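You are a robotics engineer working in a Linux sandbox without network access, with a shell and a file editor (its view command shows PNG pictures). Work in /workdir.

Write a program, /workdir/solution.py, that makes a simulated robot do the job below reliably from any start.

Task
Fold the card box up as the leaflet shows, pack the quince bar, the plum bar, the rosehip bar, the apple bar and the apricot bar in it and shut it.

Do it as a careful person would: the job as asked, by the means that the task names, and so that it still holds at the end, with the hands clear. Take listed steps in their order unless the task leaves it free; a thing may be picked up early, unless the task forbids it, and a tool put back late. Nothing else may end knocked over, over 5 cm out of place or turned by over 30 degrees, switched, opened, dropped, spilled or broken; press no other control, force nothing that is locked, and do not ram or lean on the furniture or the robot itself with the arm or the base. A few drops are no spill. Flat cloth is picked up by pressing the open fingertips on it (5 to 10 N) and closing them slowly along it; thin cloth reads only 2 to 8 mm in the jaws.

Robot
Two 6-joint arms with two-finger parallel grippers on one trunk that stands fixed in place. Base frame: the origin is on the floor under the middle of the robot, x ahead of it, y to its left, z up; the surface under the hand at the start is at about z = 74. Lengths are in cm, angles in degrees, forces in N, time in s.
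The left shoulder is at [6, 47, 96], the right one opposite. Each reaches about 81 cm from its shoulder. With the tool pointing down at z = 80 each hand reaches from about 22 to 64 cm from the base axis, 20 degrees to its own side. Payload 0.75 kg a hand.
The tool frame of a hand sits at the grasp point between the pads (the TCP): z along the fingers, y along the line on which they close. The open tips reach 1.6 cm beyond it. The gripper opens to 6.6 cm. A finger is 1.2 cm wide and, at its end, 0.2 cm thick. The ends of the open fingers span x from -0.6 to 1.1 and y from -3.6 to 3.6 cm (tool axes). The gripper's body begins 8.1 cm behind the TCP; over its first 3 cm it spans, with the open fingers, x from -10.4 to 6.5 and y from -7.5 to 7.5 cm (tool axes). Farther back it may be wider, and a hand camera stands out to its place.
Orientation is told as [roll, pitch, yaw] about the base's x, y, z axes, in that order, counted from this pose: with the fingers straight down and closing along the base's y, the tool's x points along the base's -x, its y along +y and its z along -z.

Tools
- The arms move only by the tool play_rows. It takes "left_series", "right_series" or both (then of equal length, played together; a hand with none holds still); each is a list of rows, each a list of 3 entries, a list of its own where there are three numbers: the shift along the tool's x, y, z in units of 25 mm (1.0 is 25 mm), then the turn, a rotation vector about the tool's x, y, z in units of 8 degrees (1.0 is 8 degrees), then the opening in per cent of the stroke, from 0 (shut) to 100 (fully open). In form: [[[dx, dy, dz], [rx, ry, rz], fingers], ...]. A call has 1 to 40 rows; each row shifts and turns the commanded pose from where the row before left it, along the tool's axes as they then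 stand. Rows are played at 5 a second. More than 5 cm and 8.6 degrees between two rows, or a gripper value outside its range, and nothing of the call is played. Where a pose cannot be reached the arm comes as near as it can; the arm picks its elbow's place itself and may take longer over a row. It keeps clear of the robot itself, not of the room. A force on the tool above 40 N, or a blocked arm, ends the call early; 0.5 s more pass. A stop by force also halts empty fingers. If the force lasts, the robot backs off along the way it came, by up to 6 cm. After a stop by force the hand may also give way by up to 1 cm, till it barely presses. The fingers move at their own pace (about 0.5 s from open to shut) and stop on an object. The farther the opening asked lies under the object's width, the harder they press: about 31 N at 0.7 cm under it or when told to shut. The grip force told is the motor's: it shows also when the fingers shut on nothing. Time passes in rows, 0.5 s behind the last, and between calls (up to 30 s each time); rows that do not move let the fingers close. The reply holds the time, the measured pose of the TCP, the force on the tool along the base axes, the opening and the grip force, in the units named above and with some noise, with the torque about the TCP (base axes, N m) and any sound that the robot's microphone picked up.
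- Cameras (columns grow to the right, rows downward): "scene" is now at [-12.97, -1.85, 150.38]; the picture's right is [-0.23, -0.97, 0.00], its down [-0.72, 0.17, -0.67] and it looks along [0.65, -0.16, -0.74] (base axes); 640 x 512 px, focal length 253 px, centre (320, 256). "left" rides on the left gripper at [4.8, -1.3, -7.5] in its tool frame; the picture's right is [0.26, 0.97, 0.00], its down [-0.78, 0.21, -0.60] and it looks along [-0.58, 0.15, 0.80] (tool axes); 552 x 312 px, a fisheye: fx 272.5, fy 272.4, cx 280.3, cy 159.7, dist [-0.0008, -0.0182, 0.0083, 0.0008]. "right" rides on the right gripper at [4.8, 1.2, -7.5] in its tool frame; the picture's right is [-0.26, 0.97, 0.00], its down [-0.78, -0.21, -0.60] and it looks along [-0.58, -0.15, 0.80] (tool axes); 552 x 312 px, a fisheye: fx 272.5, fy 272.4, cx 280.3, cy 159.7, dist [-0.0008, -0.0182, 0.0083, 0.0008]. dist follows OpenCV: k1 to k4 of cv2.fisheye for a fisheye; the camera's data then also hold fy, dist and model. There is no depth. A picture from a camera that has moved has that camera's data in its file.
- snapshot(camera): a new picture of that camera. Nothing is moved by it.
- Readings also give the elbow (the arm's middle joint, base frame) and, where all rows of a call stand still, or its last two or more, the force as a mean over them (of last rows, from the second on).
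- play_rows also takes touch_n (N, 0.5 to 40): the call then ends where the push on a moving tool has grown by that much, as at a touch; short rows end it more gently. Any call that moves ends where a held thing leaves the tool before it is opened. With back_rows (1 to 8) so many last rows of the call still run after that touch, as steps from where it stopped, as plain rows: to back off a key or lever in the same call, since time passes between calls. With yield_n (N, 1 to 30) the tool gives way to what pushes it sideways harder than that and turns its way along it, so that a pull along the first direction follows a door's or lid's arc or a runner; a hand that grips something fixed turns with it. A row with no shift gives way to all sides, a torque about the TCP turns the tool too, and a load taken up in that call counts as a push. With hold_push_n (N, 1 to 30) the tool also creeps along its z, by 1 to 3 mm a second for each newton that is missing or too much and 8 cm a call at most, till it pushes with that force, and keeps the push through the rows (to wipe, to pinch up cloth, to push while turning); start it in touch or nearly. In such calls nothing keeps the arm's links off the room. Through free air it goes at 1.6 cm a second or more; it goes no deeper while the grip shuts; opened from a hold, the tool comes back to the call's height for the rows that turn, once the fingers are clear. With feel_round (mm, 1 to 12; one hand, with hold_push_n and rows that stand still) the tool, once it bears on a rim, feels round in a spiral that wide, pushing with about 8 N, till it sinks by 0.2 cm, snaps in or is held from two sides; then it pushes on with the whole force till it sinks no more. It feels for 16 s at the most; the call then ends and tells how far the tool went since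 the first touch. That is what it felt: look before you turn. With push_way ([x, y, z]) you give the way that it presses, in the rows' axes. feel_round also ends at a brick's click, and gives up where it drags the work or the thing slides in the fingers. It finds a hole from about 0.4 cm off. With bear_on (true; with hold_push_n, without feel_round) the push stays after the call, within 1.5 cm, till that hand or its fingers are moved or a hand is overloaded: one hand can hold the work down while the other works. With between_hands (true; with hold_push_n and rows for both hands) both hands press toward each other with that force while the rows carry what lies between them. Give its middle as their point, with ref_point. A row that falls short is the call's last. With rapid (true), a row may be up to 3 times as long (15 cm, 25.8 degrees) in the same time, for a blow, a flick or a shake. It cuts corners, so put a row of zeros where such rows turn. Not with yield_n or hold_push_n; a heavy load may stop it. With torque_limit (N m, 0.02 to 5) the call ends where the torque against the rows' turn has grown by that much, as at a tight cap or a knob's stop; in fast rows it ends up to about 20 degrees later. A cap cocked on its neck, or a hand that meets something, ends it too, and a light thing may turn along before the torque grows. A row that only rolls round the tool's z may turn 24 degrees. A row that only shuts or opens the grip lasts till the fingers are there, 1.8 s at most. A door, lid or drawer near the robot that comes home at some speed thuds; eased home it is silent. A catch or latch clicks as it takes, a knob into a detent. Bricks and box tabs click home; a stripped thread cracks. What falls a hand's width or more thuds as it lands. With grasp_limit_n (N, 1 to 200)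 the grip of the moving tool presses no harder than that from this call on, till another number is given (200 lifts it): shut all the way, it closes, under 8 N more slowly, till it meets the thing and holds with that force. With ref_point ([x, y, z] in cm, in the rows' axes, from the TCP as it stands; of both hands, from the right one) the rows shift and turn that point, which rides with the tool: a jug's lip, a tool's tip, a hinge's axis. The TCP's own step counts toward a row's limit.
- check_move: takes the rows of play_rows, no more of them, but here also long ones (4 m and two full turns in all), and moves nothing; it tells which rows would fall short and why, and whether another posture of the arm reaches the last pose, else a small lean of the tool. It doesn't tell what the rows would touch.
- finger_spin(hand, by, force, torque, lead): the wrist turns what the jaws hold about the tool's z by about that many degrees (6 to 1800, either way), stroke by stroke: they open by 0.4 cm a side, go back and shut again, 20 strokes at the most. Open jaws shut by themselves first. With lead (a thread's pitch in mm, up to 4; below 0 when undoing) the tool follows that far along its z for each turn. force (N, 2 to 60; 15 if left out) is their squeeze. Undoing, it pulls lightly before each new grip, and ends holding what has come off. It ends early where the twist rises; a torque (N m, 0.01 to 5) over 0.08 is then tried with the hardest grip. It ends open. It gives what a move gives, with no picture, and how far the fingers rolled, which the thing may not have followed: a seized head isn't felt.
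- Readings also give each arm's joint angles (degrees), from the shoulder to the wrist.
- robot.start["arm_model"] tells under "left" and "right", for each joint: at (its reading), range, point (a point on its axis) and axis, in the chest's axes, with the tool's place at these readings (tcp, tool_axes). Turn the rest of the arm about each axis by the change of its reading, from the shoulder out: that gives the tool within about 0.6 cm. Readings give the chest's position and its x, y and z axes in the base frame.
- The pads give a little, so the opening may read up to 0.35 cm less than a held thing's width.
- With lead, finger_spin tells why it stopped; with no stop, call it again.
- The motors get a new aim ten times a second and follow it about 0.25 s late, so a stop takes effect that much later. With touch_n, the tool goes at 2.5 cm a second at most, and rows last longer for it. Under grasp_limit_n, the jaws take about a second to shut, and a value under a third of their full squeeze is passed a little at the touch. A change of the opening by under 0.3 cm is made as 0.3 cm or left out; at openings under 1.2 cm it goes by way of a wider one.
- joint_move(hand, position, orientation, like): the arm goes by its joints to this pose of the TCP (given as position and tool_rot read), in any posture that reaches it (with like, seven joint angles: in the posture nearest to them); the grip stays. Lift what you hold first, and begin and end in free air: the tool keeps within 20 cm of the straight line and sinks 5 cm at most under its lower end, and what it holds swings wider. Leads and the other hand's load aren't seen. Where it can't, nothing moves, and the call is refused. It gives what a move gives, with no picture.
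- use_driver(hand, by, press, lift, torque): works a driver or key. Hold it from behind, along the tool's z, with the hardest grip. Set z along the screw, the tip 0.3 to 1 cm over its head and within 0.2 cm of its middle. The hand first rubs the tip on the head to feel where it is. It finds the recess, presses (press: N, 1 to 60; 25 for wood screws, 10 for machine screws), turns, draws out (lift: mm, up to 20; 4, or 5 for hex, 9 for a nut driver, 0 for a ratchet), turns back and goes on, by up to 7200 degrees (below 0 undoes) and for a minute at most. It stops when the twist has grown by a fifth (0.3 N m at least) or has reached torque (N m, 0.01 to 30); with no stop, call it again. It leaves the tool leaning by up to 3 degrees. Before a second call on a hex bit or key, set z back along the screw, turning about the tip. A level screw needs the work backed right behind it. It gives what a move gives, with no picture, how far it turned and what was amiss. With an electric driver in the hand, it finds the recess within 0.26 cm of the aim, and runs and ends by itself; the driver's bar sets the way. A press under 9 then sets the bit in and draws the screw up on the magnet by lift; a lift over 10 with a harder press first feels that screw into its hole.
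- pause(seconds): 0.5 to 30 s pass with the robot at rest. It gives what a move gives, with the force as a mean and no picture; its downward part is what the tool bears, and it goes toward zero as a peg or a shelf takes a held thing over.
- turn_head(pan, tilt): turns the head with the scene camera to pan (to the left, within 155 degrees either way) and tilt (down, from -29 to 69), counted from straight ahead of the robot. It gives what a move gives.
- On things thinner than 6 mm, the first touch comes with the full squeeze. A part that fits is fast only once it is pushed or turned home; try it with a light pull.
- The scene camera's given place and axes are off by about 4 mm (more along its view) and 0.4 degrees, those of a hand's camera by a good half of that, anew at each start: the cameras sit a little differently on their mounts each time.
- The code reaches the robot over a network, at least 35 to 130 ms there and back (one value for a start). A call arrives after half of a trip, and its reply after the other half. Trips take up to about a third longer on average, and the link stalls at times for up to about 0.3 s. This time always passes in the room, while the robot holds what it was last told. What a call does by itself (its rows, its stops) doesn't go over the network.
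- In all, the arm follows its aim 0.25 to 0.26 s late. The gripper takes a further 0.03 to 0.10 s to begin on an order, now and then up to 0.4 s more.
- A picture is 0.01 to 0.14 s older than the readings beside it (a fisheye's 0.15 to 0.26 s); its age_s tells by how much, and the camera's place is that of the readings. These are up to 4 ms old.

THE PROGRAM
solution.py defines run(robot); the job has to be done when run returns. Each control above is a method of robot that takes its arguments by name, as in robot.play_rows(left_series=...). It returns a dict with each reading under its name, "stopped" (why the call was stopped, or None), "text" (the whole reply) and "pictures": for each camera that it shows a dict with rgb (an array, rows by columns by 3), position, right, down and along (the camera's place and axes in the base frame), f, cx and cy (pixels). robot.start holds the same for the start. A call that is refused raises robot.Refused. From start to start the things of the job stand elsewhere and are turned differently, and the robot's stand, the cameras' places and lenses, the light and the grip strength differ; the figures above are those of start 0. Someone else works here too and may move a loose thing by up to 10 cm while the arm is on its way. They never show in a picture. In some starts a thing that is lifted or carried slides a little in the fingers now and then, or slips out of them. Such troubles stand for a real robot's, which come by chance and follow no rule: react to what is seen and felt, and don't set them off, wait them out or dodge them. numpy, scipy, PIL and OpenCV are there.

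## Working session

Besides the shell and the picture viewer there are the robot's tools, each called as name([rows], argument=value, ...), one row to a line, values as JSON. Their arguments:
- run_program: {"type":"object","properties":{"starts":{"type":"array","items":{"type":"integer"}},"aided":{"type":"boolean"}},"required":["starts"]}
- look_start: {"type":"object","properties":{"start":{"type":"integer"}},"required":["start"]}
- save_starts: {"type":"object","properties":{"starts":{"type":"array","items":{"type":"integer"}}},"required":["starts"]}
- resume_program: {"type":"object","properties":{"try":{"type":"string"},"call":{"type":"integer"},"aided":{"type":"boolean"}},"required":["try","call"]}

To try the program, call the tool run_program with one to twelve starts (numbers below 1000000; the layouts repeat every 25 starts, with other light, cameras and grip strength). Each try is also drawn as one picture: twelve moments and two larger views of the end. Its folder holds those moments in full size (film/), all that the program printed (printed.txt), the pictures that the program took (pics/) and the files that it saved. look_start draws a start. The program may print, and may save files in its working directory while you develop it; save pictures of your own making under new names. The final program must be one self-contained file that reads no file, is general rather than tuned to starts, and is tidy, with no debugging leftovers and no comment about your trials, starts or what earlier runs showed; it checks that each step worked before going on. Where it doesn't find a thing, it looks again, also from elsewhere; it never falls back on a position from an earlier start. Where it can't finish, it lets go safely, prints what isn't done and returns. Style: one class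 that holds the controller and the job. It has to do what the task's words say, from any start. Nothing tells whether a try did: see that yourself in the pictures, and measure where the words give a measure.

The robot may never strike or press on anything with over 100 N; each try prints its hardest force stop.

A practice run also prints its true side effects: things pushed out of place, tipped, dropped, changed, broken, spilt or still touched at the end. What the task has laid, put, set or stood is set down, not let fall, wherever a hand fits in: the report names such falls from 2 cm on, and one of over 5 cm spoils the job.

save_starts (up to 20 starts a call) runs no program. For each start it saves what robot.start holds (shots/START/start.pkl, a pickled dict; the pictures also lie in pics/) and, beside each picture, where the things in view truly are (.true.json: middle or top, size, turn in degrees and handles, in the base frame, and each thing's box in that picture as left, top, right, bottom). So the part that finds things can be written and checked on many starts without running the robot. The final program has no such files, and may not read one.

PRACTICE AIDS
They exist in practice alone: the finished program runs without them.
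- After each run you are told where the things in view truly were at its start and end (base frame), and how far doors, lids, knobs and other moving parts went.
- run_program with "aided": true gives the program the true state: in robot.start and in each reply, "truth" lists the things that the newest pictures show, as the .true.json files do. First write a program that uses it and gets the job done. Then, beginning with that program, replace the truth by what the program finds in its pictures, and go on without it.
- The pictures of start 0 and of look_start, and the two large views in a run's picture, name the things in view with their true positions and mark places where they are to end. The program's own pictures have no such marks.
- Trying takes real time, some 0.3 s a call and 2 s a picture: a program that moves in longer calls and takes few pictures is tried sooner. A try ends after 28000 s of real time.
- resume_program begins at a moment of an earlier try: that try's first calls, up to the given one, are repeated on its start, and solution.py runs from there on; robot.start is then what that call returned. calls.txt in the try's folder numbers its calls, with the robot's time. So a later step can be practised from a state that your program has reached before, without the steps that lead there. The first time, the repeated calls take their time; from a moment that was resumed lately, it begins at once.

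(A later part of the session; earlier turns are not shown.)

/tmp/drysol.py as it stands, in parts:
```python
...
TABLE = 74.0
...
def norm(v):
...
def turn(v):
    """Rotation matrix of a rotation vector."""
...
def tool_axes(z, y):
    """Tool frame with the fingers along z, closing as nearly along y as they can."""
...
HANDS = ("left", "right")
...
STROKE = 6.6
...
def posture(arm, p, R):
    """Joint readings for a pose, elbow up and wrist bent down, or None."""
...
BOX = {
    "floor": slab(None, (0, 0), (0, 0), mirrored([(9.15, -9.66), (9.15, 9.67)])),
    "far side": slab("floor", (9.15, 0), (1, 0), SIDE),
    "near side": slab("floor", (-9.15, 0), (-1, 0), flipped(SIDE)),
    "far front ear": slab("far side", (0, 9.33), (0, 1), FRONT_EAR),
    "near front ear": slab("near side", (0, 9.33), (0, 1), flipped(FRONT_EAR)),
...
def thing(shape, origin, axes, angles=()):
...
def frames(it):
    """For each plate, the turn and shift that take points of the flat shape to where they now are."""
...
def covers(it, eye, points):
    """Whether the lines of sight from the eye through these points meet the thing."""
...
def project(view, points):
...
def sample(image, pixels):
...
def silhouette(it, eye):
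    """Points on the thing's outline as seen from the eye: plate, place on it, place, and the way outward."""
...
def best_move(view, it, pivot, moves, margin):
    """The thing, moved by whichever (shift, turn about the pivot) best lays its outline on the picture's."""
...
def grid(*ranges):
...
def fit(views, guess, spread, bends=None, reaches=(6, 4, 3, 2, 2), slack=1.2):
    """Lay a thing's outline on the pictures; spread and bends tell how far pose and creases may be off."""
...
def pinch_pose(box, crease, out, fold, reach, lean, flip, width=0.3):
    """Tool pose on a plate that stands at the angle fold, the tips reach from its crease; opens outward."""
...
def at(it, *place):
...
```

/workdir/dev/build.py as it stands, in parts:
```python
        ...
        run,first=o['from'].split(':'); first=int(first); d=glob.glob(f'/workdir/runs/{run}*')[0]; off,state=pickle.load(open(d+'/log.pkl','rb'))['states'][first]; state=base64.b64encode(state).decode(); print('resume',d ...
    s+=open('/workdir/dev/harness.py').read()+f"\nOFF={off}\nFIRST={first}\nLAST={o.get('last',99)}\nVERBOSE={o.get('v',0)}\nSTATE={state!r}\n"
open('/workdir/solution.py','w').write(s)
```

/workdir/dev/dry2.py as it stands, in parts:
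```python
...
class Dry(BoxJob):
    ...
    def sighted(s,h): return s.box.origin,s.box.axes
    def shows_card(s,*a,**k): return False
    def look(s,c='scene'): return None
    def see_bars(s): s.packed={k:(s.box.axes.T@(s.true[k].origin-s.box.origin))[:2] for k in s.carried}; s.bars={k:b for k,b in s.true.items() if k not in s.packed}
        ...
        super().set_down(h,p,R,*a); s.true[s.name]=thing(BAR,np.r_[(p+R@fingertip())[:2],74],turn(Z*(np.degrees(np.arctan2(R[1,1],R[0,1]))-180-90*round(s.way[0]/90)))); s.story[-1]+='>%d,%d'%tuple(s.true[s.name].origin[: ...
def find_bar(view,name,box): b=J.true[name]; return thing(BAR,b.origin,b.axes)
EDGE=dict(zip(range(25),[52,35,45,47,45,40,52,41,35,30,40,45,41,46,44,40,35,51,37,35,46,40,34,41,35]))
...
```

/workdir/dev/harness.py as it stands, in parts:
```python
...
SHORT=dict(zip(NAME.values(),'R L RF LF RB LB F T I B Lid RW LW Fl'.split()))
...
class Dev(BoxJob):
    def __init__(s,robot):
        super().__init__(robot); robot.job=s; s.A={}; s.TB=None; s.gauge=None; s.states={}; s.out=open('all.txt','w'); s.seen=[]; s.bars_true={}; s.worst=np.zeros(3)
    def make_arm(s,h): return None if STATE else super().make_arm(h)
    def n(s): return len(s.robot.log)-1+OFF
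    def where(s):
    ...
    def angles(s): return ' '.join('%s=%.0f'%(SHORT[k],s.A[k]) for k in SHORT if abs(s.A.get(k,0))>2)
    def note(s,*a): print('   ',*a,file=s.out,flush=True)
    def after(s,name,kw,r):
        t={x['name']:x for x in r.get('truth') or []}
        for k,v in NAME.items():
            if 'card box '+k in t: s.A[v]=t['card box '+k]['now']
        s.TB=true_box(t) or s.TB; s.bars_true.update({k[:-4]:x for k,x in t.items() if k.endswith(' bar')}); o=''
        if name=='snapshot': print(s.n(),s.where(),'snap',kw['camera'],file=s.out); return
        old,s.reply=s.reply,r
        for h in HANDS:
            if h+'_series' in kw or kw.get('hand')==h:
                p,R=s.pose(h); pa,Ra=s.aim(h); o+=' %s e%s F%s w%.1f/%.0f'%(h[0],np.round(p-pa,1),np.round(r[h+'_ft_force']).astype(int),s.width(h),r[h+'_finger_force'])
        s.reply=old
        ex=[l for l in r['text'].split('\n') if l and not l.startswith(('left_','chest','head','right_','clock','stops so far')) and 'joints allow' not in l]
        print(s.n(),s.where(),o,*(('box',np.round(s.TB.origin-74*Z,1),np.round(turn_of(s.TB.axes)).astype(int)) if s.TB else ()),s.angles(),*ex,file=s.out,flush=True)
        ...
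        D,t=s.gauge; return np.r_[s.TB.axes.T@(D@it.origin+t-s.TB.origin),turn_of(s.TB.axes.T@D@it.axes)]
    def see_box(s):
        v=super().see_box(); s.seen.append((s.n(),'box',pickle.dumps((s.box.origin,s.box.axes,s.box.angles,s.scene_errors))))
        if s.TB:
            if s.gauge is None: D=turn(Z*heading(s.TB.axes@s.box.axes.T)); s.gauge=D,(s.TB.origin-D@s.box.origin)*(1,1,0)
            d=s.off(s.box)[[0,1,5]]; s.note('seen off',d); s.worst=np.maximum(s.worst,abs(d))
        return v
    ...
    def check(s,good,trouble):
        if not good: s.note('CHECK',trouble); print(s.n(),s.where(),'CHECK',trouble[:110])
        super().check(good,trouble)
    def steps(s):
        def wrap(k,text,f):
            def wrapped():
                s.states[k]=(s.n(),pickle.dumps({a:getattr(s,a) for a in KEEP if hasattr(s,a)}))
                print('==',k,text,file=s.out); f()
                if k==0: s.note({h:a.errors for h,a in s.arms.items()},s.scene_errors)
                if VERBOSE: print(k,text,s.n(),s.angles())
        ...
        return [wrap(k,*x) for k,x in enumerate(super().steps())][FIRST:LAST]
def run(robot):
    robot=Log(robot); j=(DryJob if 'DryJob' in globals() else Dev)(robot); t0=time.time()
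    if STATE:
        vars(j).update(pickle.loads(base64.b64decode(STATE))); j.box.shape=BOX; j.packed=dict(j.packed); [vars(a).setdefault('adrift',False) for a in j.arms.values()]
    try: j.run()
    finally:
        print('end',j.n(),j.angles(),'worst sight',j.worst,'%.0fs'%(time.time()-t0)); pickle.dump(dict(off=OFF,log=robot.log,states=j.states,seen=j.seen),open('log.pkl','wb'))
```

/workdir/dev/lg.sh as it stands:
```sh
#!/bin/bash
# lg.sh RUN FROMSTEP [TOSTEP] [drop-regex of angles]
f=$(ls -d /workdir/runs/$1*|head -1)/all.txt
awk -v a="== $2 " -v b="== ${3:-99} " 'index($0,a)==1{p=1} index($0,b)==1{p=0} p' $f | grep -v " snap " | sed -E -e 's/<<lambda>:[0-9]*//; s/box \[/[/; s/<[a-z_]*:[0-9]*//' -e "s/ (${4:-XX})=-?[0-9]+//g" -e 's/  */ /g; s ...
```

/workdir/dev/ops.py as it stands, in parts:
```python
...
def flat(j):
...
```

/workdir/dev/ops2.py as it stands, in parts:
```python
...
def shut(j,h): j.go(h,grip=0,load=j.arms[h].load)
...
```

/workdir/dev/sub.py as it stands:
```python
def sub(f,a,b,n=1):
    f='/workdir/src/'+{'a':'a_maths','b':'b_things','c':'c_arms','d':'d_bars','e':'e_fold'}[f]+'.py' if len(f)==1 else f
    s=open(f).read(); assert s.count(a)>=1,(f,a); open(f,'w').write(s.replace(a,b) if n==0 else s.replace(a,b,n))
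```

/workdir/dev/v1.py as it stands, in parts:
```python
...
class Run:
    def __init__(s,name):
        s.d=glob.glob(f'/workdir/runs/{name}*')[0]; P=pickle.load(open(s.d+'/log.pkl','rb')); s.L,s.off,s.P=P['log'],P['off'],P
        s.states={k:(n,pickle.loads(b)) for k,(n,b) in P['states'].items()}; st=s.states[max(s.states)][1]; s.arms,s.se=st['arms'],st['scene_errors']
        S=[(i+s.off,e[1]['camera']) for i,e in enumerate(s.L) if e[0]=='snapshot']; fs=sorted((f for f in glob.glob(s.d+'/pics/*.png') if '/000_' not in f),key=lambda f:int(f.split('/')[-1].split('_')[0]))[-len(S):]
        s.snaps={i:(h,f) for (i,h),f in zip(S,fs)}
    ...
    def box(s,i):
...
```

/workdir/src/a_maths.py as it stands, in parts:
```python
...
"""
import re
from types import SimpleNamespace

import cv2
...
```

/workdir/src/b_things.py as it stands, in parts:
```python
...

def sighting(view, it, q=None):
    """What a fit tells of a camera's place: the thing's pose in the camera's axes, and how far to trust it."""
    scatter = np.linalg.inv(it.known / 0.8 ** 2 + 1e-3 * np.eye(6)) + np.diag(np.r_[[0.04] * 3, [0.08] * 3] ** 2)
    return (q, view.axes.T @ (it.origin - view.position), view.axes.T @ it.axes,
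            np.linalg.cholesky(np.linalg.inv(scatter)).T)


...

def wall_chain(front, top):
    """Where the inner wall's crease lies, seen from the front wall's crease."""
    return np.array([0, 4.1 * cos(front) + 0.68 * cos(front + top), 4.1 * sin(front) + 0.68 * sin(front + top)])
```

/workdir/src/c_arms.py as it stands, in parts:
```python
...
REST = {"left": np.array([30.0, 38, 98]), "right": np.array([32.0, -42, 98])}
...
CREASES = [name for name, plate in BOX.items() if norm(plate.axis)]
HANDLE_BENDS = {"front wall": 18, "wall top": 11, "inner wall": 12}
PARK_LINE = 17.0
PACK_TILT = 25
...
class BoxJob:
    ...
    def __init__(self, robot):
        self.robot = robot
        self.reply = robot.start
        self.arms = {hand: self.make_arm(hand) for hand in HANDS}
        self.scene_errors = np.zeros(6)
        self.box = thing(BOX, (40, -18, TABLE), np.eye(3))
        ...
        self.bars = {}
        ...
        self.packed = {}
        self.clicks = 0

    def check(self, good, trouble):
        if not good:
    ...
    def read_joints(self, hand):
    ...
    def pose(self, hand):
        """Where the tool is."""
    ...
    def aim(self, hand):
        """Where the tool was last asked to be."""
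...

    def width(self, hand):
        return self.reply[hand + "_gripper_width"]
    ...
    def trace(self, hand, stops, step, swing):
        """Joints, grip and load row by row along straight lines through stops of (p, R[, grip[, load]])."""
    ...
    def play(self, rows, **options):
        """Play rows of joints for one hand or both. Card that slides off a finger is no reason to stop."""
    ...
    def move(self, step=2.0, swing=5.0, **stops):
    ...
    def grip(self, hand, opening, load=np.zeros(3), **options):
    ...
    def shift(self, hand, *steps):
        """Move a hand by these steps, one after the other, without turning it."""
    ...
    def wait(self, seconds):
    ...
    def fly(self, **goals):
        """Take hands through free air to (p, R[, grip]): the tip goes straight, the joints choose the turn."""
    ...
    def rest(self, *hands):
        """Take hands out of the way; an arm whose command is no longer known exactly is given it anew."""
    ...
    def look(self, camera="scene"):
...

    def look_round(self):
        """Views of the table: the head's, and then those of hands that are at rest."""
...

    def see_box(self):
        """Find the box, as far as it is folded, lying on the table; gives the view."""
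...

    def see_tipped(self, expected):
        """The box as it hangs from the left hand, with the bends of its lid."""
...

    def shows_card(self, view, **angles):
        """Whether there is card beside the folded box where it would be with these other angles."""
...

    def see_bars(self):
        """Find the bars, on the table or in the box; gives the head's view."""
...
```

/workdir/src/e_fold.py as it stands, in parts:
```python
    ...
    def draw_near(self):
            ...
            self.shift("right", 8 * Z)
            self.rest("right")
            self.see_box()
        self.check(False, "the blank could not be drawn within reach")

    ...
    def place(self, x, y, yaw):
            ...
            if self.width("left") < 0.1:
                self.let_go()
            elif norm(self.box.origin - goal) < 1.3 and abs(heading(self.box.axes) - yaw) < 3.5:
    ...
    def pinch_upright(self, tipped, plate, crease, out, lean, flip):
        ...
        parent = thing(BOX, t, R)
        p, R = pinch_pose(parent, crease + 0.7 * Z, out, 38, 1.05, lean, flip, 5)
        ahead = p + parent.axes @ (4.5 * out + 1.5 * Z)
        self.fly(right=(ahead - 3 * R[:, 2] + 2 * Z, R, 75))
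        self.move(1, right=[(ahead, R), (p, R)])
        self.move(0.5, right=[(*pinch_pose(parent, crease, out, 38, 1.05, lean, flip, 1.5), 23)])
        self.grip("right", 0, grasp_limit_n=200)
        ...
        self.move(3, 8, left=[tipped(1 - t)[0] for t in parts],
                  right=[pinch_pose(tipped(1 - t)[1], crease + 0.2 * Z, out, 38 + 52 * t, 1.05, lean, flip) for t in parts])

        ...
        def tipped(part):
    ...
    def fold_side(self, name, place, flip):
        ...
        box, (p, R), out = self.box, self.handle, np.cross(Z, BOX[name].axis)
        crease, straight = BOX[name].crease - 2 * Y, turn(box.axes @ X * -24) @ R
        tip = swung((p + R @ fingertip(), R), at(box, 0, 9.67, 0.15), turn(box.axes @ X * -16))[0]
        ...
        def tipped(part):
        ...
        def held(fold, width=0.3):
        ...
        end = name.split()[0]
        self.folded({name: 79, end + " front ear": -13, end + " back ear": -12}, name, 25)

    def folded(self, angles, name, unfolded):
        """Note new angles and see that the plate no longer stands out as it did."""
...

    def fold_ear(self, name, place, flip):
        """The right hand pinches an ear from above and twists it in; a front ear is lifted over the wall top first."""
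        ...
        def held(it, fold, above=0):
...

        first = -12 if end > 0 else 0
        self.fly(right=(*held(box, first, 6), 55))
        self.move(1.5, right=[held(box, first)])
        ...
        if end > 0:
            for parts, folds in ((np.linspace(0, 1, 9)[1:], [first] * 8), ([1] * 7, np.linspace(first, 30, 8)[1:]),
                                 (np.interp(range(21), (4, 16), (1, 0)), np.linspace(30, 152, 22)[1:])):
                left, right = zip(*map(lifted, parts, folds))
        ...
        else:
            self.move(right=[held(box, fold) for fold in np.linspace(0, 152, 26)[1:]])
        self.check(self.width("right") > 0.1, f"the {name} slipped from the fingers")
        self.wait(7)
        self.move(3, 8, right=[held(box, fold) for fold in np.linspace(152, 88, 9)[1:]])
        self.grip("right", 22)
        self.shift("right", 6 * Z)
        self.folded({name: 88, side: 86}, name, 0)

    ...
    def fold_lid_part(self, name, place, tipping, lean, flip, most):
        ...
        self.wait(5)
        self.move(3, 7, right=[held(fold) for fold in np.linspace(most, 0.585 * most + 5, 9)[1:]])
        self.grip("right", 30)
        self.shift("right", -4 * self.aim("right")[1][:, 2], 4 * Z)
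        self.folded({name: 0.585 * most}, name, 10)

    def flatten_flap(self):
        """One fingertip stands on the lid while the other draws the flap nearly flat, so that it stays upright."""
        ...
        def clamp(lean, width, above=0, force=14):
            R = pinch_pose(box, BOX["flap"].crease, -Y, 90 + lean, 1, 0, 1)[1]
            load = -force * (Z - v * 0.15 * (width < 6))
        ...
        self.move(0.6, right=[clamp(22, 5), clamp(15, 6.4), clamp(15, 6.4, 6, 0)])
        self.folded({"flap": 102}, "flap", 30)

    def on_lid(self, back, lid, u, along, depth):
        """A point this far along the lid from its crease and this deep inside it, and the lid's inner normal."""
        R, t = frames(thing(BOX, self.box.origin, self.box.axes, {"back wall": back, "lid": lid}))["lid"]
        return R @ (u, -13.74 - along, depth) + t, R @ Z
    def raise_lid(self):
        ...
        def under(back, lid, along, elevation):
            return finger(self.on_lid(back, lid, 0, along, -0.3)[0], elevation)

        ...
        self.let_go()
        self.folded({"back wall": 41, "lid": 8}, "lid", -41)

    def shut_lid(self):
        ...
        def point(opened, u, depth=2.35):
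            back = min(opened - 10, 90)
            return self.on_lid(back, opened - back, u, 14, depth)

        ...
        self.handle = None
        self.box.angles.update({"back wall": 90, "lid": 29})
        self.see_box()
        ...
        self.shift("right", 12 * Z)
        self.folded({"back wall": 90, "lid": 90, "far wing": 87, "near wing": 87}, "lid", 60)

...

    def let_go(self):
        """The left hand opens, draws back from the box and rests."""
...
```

```bash
cd /workdir; python3 - <<'E'
exec(open('/workdir/dev/v1.py').read())
import collections
for run in ('060','063'):
    r=Run(run); C=collections.defaultdict(list)
    for i,e in enumerate(r.L):
        for l in e[2].get('text','').split('\n'):
            if l and not l.startswith(('left_','chest','head','right_','clock','stops so far')): C[re.sub(r'[-\d.]+','#',l)[:150]].append((i+r.off,l))
    for k,v in C.items(): print(run,len(v),[x[0] for x in v][:12],v[0][1][:200])
E
grep -h "rest:" runs/060_start13/all.txt runs/063_start13/all.txt | grep " l e" | sed 's/ F\[.*//; s/ rest[^ ]*//' | tr '\n' ';'
```

```text
060 87 [2, 4, 7, 10, 13, 16, 19, 22, 23, 26, 51, 54] left joints allow a turn about the tool's z of: [190.0, -150.0]
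060 98 [2, 27, 30, 33, 36, 39, 42, 45, 48, 94, 97, 98] right joints allow a turn about the tool's z of: [160.0, -180.0]
060 48 [3, 6, 9, 12, 15, 18, 21, 25, 29, 32, 35, 38] taken
060 1 [254] stopped in row 3 (left hand): the held thing left the tool; the commanded pose is now the measured one
063 35 [236, 238, 264, 269, 271, 283, 285, 287, 302, 304, 314, 316] taken
063 90 [237, 241, 243, 244, 245, 246, 247, 248, 249, 250, 251, 252] left joints allow a turn about the tool's z of: [130.0, -220.0]
063 54 [239, 240, 262, 263, 272, 273, 274, 275, 276, 277, 279, 280] right joints allow a turn about the tool's z of: [70.0, -270.0]
063 1 [259] heard: click, click
2  l e[-0.1 -0.   0.2];26  l e[-0.3 -0.2  0.1];61  l e[-0.2 -0.2  0. ];68  l e[-0.2 -0.2  0. ];80  l e[-0.2 -0.2  0. ];92  l e[-0.3 -0.2  0.1];123  l e[-0.3 -0.1  0. ];263  l e[-0.3 -0.3 -0. ];343  l e[-0.3 -0.3 -0.1];358  l e[-0.3 -0.2 -0.2];371  l e[-0.1 -0.2 -0.1];384  l e[-0.2 -0.1 -0.1];397  l e[-0.2 -0.3 -0. ];410  l e[-0.2 -0.3 -0.2];
```

```bash
cd /workdir; python3 - <<'E'
exec(open('dev/sub.py').read())
# vision: how far a plate is folded
sub('b','''def sighting(''','''def bent(it, angles):
    return thing(it.shape, it.origin, it.axes, {**it.angles, **angles})


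def best_fold(view, it, choices):
    """The thing with whichever of these angles covers most card and least bare table; the earlier wins a tie."""
    options = [bent(it, angles) for angles in choices]
    points = np.vstack([(part * plate.points[::4] + (1 - part) * plate.middle) @ R.T + t
                        for option in options for name, (R, t) in frames(option).items()
                        for plate in [it.shape[name]] for part in (0.5, 0.8, 1) if len(plate.points)])
    pixels, once = np.unique(np.round(project(view, points)), axis=0, return_index=True)
    tint, pale = sample(view.tint, pixels), sample(view.pale, pixels)
    evidence = 1.0 * ((tint > 0.2) & (pale > 0.15)) - ((tint < 0.12) & (pale > 0.4))
    scores = np.array([evidence @ covers(option, view.position, points[once]) for option in options])
    return options[np.argmax(scores >= scores.max() - 6)]


def sighting(''')
s=open('src/c_arms.py').read()
a=s.index('    def see_box(self'); b=s.index('    def see_tipped(')
s=s[:a]+'''    def see_box(self, choices=()):
        """Find the box lying on the table, with the angles noted or one of these choices of angles; gives the view."""
        near = grid(np.arange(-2, 2.1, 0.8), np.arange(-2, 2.1, 0.8), 0, 0, 0, np.arange(-6, 7, 2))
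        wide = grid(np.arange(-18, 19, 2.25), np.arange(-24, 25, 2.4), 0, 0, 0, np.arange(-56, 57, 7))
        bends = {name: 25 if any(name in angles for angles in choices) else 4 for name in CREASES}
        for view in self.look_round():
            guess = self.box
            fits = [fit([view], best_move(view, start, start.origin, near, 0.8), (2, 2, 0, 0, 0, 5), bends)
                    for start in (guess, best_move(view, guess, guess.origin, wide, 1.6))]
            best = max(fits, key=lambda it: len(it.matched))
            if choices:
                guess = best_fold(view, thing(BOX, best.origin, best.axes, guess.angles), [{}, *choices])
                best = fit([view], guess, (2, 2, 0, 0, 0, 5), dict.fromkeys(CREASES, 4))
            if len(best.matched) > 0.3 * len(silhouette(best, view.position)[0]) and best.doubt[:2].max() < 0.25:
                self.box = thing(BOX, best.origin, best.axes, guess.angles)
                return view
        self.check(False, "the box is not to be seen")

'''+s[b:]
a=s.index('    def shows_card(self'); b=s.index('    def see_bars(')
s=s[:a]+s[b:]
open('src/c_arms.py','w').write(s)
E
cat > /tmp/t.py <<'E'
exec(open('/workdir/dev/v1.py').read())
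for run,cases in (('060',((160,'near side'),(182,'far side'),(162,'far side'),(196,'far front ear'),(184,'far front ear'),(209,'far back ear'),(198,'far back ear'),(223,'near front ear'),(211,'near front ear'),(236,'near back ear'),(225,'near back ear'))),('062',((282,'near wing'),(268,'near wing'),(301,'flap'),(313,'flap'),(284,'flap'))),('063',((314,'flap'),(330,'far wing'),(316,'far wing')))):
    r=Run(run)
    for i,nm in cases:
        i=min(r.snaps,key=lambda k:abs(k-i)); c,v=r.view(i); b=thing(BOX,*pickle.loads([x for x in r.P['seen'] if x[0]<=i][-1][2])[:3]); tb=r.box(i); t=time.time()
        print(run,i,nm,'true',tb.angles[nm],[(e,best_fold(v,bent(b,{nm:e}),[{}]+[{nm:a} for a in range(0,121,10)]).angles[nm]) for e in (0,40,68,88,102)],round(time.time()-t,1))
E
python3 /tmp/t.py
```

```text
060 160 near side true 80.1 [(0, 70), (40, 80), (68, 68), (88, 88), (102, 70)] 0.5
060 182 far side true 74.5 [(0, 80), (40, 80), (68, 80), (88, 80), (102, 80)] 0.4
060 162 far side true 1.3 [(0, 0), (40, 0), (68, 0), (88, 88), (102, 0)] 0.4
060 196 far front ear true 87.6 [(0, 80), (40, 80), (68, 80), (88, 88), (102, 102)] 0.4
060 184 far front ear true -11.7 [(0, 0), (40, 0), (68, 0), (88, 0), (102, 0)] 0.4
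060 209 far back ear true 88.2 [(0, 80), (40, 80), (68, 80), (88, 88), (102, 102)] 0.4
060 198 far back ear true -4.2 [(0, 0), (40, 0), (68, 0), (88, 0), (102, 0)] 0.4
060 223 near front ear true 88.5 [(0, 10), (40, 40), (68, 68), (88, 88), (102, 102)] 0.4
060 211 near front ear true -12.7 [(0, 0), (40, 40), (68, 68), (88, 88), (102, 102)] 0.4
060 236 near back ear true 88.2 [(0, 0), (40, 40), (68, 68), (88, 88), (102, 102)] 0.4
060 225 near back ear true -12.0 [(0, 0), (40, 40), (68, 68), (88, 88), (102, 102)] 0.4
062 282 near wing true 66.6 [(0, 60), (40, 70), (68, 68), (88, 88), (102, 102)] 0.4
062 268 near wing true 0.1 [(0, 0), (40, 0), (68, 0), (88, 0), (102, 0)] 0.4
062 301 flap true 74.8 [(0, 80), (40, 80), (68, 80), (88, 80), (102, 80)] 0.3
062 313 flap true 68.0 [(0, 80), (40, 80), (68, 80), (88, 80), (102, 80)] 0.4
062 284 flap true 0.0 [(0, 0), (40, 0), (68, 0), (88, 0), (102, 0)] 0.4
063 314 flap true 102.0 [(0, 110), (40, 110), (68, 110), (88, 110), (102, 102)] 0.4
063 330 far wing true 69.6 [(0, 0), (40, 0), (68, 68), (88, 0), (102, 0)] 0.3
063 316 far wing true 1.4 [(0, 0), (40, 0), (68, 0), (88, 88), (102, 0)] 0.4
```

```bash
cd /workdir; python3 - <<'E'
exec(open('dev/sub.py').read())
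s=open('src/c_arms.py').read()
a=s.index('    def look_round(self'); b=s.index('    def see_box(')
s=s[:a]+'''    def look_from(self, hand, eye, target):
        """The view of a hand's camera from this place; the hand then rests again."""
        mount, ways = self.arms[hand].mount, []
        for spin in range(0, 360, 20):
            R = tool_axes(target - eye, turn(Z * spin) @ Y) @ turn(-12 * X) @ mount[1].T
            p = eye - R @ mount[0]
            if self.reaches(hand, p, R):
                q = posture(self.arms[hand], p, R)
                ways.append((abs(q[3]) + abs(q[5]) + 2 * abs(q[4] - 70), p, R))
        self.check(ways, f"the {hand} hand's camera cannot get to {np.round(eye)}")
        self.fly(**{hand: (*min(ways, key=lambda way: way[0])[1:], 100)})
        self.wait(0.6)
        view = self.look(hand)
        self.rest(hand)
        return view

    def look_round(self):
        """Views of the table: the head's, and then those of hands that are at rest."""
        yield self.look()
        for hand, x, y in (("left", 40, 26), ("left", 42, 6), ("right", 40, -14)):
            if self.resting(hand):
                yield self.look_from(hand, np.array([x, y, 110.0]), np.array([x + 3, y - 3, TABLE]))

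'''+s[b:]
s=s.replace('''    def see_bars(self):''','''    def see_fold(self, name):
        """How far a plate is folded, as the right hand's camera sees it from above."""
        plate = BOX[name]
        out = np.cross(Z, (BOX[plate.parent] if "ear" in name else plate).axis)
        self.see_box()
        view = self.look_from("right", at(self.box, plate.middle - 7 * out + 25 * Z), at(self.box, plate.middle - 2 * out))
        bends, reaches = dict.fromkeys(CREASES, 4), (10, 6, 4, 3, 2)
        seen = fit([view], self.box, (0.3, 0.3, 0, 0, 0, 0.5), {**bends, name: 25}, reaches)
        guess = best_fold(view, bent(seen, {name: self.box.angles.get(name, 0)}), [{}] + [{name: a} for a in range(0, 101, 5)])
        seen = fit([view], guess, (0.3, 0.3, 0, 0, 0, 0.5), bends, reaches)
        self.check(len(seen.matched) > 15, "the box is not where it was")
        self.box.angles[name] = seen.angles[name]
        return seen.angles[name]

    def see_bars(self):''')
s=s.replace('''    def width(self, hand):''','''    def resting(self, hand):
        return norm(self.aim(hand)[0] - REST[hand]) < 1

    def width(self, hand):''')
s=s.replace('''        self.clicks = 0
''','''        self.clicks = 0
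        self.retrying = False
''')
open('src/c_arms.py','w').write(s)

sub('e','''        p, R = pinch_pose(parent, crease + 0.7 * Z, out, 38, 1.05, lean, flip, 5)
        ahead = p + parent.axes @ (4.5 * out + 1.5 * Z)
''','''        now = max(0, self.box.angles.get(plate, 0))
        start, (along, face) = max(38, now), (turn(BOX[plate].axis * now) @ way for way in (out, Z))
        p, R = pinch_pose(parent, crease + 0.7 * face, out, start, 1.05, lean, flip, 5)
        ahead = p + parent.axes @ (4.5 * along + 1.5 * face)
''')
sub('e','''crease, out, 38, 1.05, lean, flip, 1.5), 23)])''','''crease, out, start, 1.05, lean, flip, 1.5), 23)])''')
sub('e','''                  right=[pinch_pose(tipped(1 - t)[1], crease + 0.2 * Z, out, 38 + 52 * t, 1.05, lean, flip) for t in parts])''','''                  right=[pinch_pose(tipped(1 - t)[1], crease + 0.2 * Z, out, start + (90 - start) * t, 1.05, lean, flip)
                         for t in parts])''')
s=open('src/e_fold.py').read()
a=s.index('    def folded(self'); b=s.index('    def fold_ear(')
s=s[:a]+'''    def fold(self, name, least, method, *details):
        """Fold a plate by one of these methods, and see that it stays folded by at least this much."""
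        if not (self.retrying and self.see_fold(name) >= least):
            method(name, *details)
            self.rest("right")
            self.check(self.see_fold(name) >= least, f"the {name} did not stay folded")

'''+s[b:]
a=s.index('    def let_go(self'); b=s.index('def run(robot)')
s=s[:a]+'''    def let_go(self, hand):
        """A hand sets down a bar that it still has, opens, draws back and rests."""
        if self.arms[hand].grip == 0 and self.width(hand) > 3.5:
            p, R = self.aim(hand)
            with suppress(RuntimeError):
                self.play({hand: self.trace(hand, [(p + Z * (TABLE + 2 - p[2]), R)], 0.5, 5)}, touch_n=5)
        self.grip(hand, min(100, max(self.arms[hand].grip, (self.width(hand) + 2) / STROKE * 100)))
        p, R = self.aim(hand)
        with suppress(RuntimeError):
            self.shift(hand, -5 * R[:, 2], 5 * Z)
        self.handle = None if hand == "left" else self.handle
        self.rest(hand)

    def recover(self, keep_box):
        """After a trouble the hands draw back; the left may keep its hold on the box, which it lays down."""
        for hand in HANDS[::-1]:
            for _ in range(3):
                with suppress(RuntimeError, self.robot.Refused):
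                    if hand == "left" and self.handle:
                        self.move(left=[self.handle])
                    if not (self.resting(hand) or hand == "left" and self.handle and keep_box and self.width(hand) > 0.1):
                        self.let_go(hand)
                    break

    def steps(self):
        fold, side, ear, part = self.fold, self.fold_side, self.fold_ear, self.fold_lid_part
        return [
            ("look at the blank", self.calibrate),
            ("clear the work area", self.clear_work_area),
            ("fold the near side", lambda: fold("near side", 68, side, (39.5, -17, -4), -1)),
            ("fold the far side", lambda: fold("far side", 68, side, (36, -19, -15), 1)),
            ("fold the far front ear", lambda: fold("far front ear", 75, ear, (35, -21.5, -10), 1)),
            ("fold the far back ear", lambda: fold("far back ear", 75, ear, (35, -21.5, -10), 1)),
            ("fold the near front ear", lambda: fold("near front ear", 75, ear, (41.5, -17, 0), -1)),
            ("fold the near back ear", lambda: fold("near back ear", 75, ear, (41.5, -17, 0), -1)),
            ("lock the front wall", self.fold_front_wall),
            ("fold the near wing", lambda: fold("near wing", 55, part, (36, -4, 10), ((11.9, 0), 20), -10, -1, 118)),
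            ("fold the flap", lambda: fold("flap", 65, part, (36, -4, 10), ((0, 9.82), 10), 0, 1, 138)),
            ("crease the flap", lambda: fold("flap", 95, self.flatten_flap)),
            ("fold the far wing", lambda: fold("far wing", 55, part, (40, -4, -18), ((-10.3, 0), 20), -10, 1, 115)),
            ("raise the lid", self.raise_lid),
            ("pack the bars", self.pack),
            ("shut the box", self.shut_lid),
        ]

    def run(self):
        steps = self.steps()
        for done, (text, step) in enumerate(steps):
            for tried in range(TRIES):
                self.retrying = tried > 0
                try:
                    step()
                    break
                except (RuntimeError, self.robot.Refused) as trouble:
                    print(f"Trouble with the step '{text}': {trouble}.")
                    self.recover(keep_box=tried < TRIES - 1)
            else:
                print("Not done: " + ", ".join(text for text, _ in steps[done:]) + ".")
                return
        print("The box is folded, packed and shut.")


'''+s[b:]
open('src/e_fold.py','w').write(s)
sub('e','self.let_go()','self.let_go("left")',0)
sub('e','''self.folded({name: 79, end + " front ear": -13, end + " back ear": -12}, name, 25)''','''self.box.angles.update({name: 78, end + " front ear": -13, end + " back ear": -8})''')
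sub('e','''self.folded({name: 88, side: 86}, name, 0)''','''self.box.angles.update({name: 88, side: 86})''')
sub('e','''self.folded({name: 0.585 * most}, name, 10)''','''self.box.angles[name] = SPRING_BACK * most''')
sub('e','''0.585 * most + 5''','''SPRING_BACK * most + 5''')
sub('e','''self.folded({"flap": 102}, "flap", 30)''','''self.box.angles[name] = 102''')
sub('e','''def flatten_flap(self):''','''def flatten_flap(self, name):''')
sub('e','''BOX["flap"].crease''','''BOX[name].crease''')
sub('e','''        self.folded({"back wall": 41, "lid": 8}, "lid", -41)''','''        self.rest("right")
        self.box.angles.update(lid_angles(48))
        self.check(self.see_lid() >= 35, "the lid did not stay up")''')
sub('e','''        self.folded({"back wall": 90, "lid": 90, "far wing": 87, "near wing": 87}, "lid", 60)''','''        self.rest("right")
        self.box.angles.update(lid_angles(180))
        self.check(self.see_lid() >= 175, "the lid did not stay shut")''')
sub('e','''        first = -12 if end > 0 else 0
''','''        first = box.angles[name]
''')
sub('e','''([1] * 7, np.linspace(first, 30, 8)[1:]),
                                 (np.interp(range(21), (4, 16), (1, 0)), np.linspace(30, 152, 22)[1:])):''','''([1] * 7, np.linspace(first, over, 8)[1:]),
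                                 (np.interp(range(21), (4, 16), (1, 0)), np.linspace(over, 152, 22)[1:])):''')
sub('e','''        first = box.angles[name]
''','''        first, over = box.angles[name], max(30, box.angles[name])
''')
sub('e','''np.linspace(0, 152, 26)[1:]''','''np.linspace(first, 152, 27)[1:]''')
sub('e','''self.move(3, 8, right=[held(box, fold) for fold in np.linspace(152, 88, 9)[1:]])''','''self.move(3, 8, right=[held(box, fold) for fold in np.linspace(152, 88, 11)[1:]])''')
sub('e','''    def on_lid(self, back, lid, u, along, depth):
        """A point this far along the lid from its crease and this deep inside it, and the lid's inner normal."""
        R, t = frames(thing(BOX, self.box.origin, self.box.axes, {"back wall": back, "lid": lid}))["lid"]''','''    def on_lid(self, angles, u, along, depth):
        """A point this far along the lid from its crease and this deep inside it, and the lid's inner normal."""
        R, t = frames(bent(self.box, angles))["lid"]''')
sub('e','''self.on_lid(back, lid, 0, along, -0.3)''','''self.on_lid({"back wall": back, "lid": lid}, 0, along, -0.3)''')
sub('e','''            back = min(opened - 10, 90)
            return self.on_lid(back, opened - back, u, 14, depth)''','''            return self.on_lid(lid_angles(opened), u, 14, depth)''')
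sub('e','''self.box.angles.update({"back wall": 90, "lid": 29})''','''self.box.angles.update(lid_angles(119))''')
sub('b','''def wall_chain(''','''def lid_angles(opened):
    """The folds of back wall and lid when the lid has been swung this far from lying flat."""
    back = min(0.85 * opened, 90)
    return {"back wall": back, "lid": opened - back}


def wall_chain(''')
sub('c','''    def see_bars(self):''','''    def see_lid(self):
        """How far the lid is swung over: 0 is flat and 180 is shut."""
        self.see_box([lid_angles(opened) for opened in range(0, 181, 6)])
        return self.box.angles["back wall"] + self.box.angles["lid"]

    def see_bars(self):''')
sub('c','''PARK_LINE =''','''SPRING_BACK = 0.585  # the part of a fold that card keeps
TRIES = 4
PARK_LINE =''')
sub('a','import re\n','import re\nfrom contextlib import suppress\n')
# harness
sub('dev/harness.py',"    def see_box(s):\n        v=super().see_box();","    def see_fold(s,n):\n        a=super().see_fold(n); s.note('fold',n,'seen %.0f true %.0f'%(a,s.A.get(n,0))); s.folds.append('%s%.0f/%.0f'%(SHORT[n],a,s.A.get(n,0))); return a\n    def see_box(s,*a):\n        v=super().see_box(*a);")
sub('dev/harness.py',"s.seen=[];","s.seen=[]; s.folds=[]; s.track=[];")
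sub('dev/harness.py',"p,R=s.pose(h); pa,Ra=s.aim(h);","p,R=s.pose(h); pa,Ra=s.aim(h); a=s.arms[h]; s.track.append((s.n(),h,s.where(),a.q,a.way,a.load,s.read_joints(h)));")
sub('dev/harness.py',"seen=j.seen)","seen=j.seen,track=j.track)")
sub('dev/harness.py',"print('end',j.n(),j.angles(),","print('end',j.n(),j.angles(),'|',*j.folds,")
sub('dev/harness.py',"print(s.n(),s.where(),'CHECK',trouble[:110])","print(s.n(),end=' ')")
sub('dev/harness.py',"s.states[k]=(s.n(),","s.states[k+100*s.retrying]=(s.n(),")
sub('dev/dry2.py',"    def shows_card(s,*a,**k): return False\n","    def see_lid(s): return s.box.angles['back wall']+s.box.angles['lid']\n")
sub('dev/dry2.py',"def see_box(s):","def see_box(s,*a):")
sub('dev/dry2.py',"def find_bar(","def fit(v,it,*a): it.matched=[0]*99; return it\ndef best_fold(v,it,c): return it\ndef find_bar(")
sub('dev/v1.py',"s.states[max(s.states)][1]","s.states[max(k for k in s.states if k<100)][1]")
E
NOISE=2 python3 dev/dry2.py 13 6 2>&1 | cut -c1-200 | grep -v "limit left 2\|leaflet left\|clipped left"
```

```text
13 ok 317 2478 ros:l0/25>40,18 qui:l180/25>48,17 apr:r97/45>33,10 apr:l0/25>41,26 qui:l180/25>33,-2 ros:l0/25>28,-6 app:l0/25>37,-7 plu:l0/25>29,2 apr:l0/25>38,1
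6 ok 305 2321 app:l90/25>43,18 ros:l-12/25>36,23 qui:l180/25>29,17 apr:l0/25>51,17 drag[0. 0.]->0 qui:l0/25>35,-2 apr:l0/25>29,-6 app:l0/25>39,-7 plu:l180/25>30,2 ros:l0/25>40,1
  WARN table left @fold_side:1073/pinch_upright:1025 (-0.4, 13)
  WARN table left @fold_side:1073/pinch_upright:1038 (0.2, 6)
  WARN table right @fold:1092/fold_side:1081 (0.4, 6)
  WARN table right @fold:1092/fold_side:1083 (0.4, 6)
  WARN hands @fold:1092/fold_ear:1118 (-1.0, 13)
  WARN hands @fold:1092/fold_ear:1119 (-0.9, 13)
  WARN hands @fold:1092/fold_ear:1125 (-0.9, 13)
  WARN table left @fold:1092/fold_ear:1125 (-0.6, 6)
  WARN hands @fold:1092/fold_ear:1130 (0.4, 6)
  WARN jump right @fold:1092/fold_lid_part:1201 (-33.6, 13)
  WARN q5 right @fold:1092/fold_lid_part:1201 (9.7, 13)
  WARN jump right @fold:1092/fold_lid_part:1204 (-36.3, 13)
  WARN far left @fold_front_wall:1181 (-0.4, 6)
```

```bash
cd /workdir; python3 dev/build.py dev
```

```text
(no output)
```

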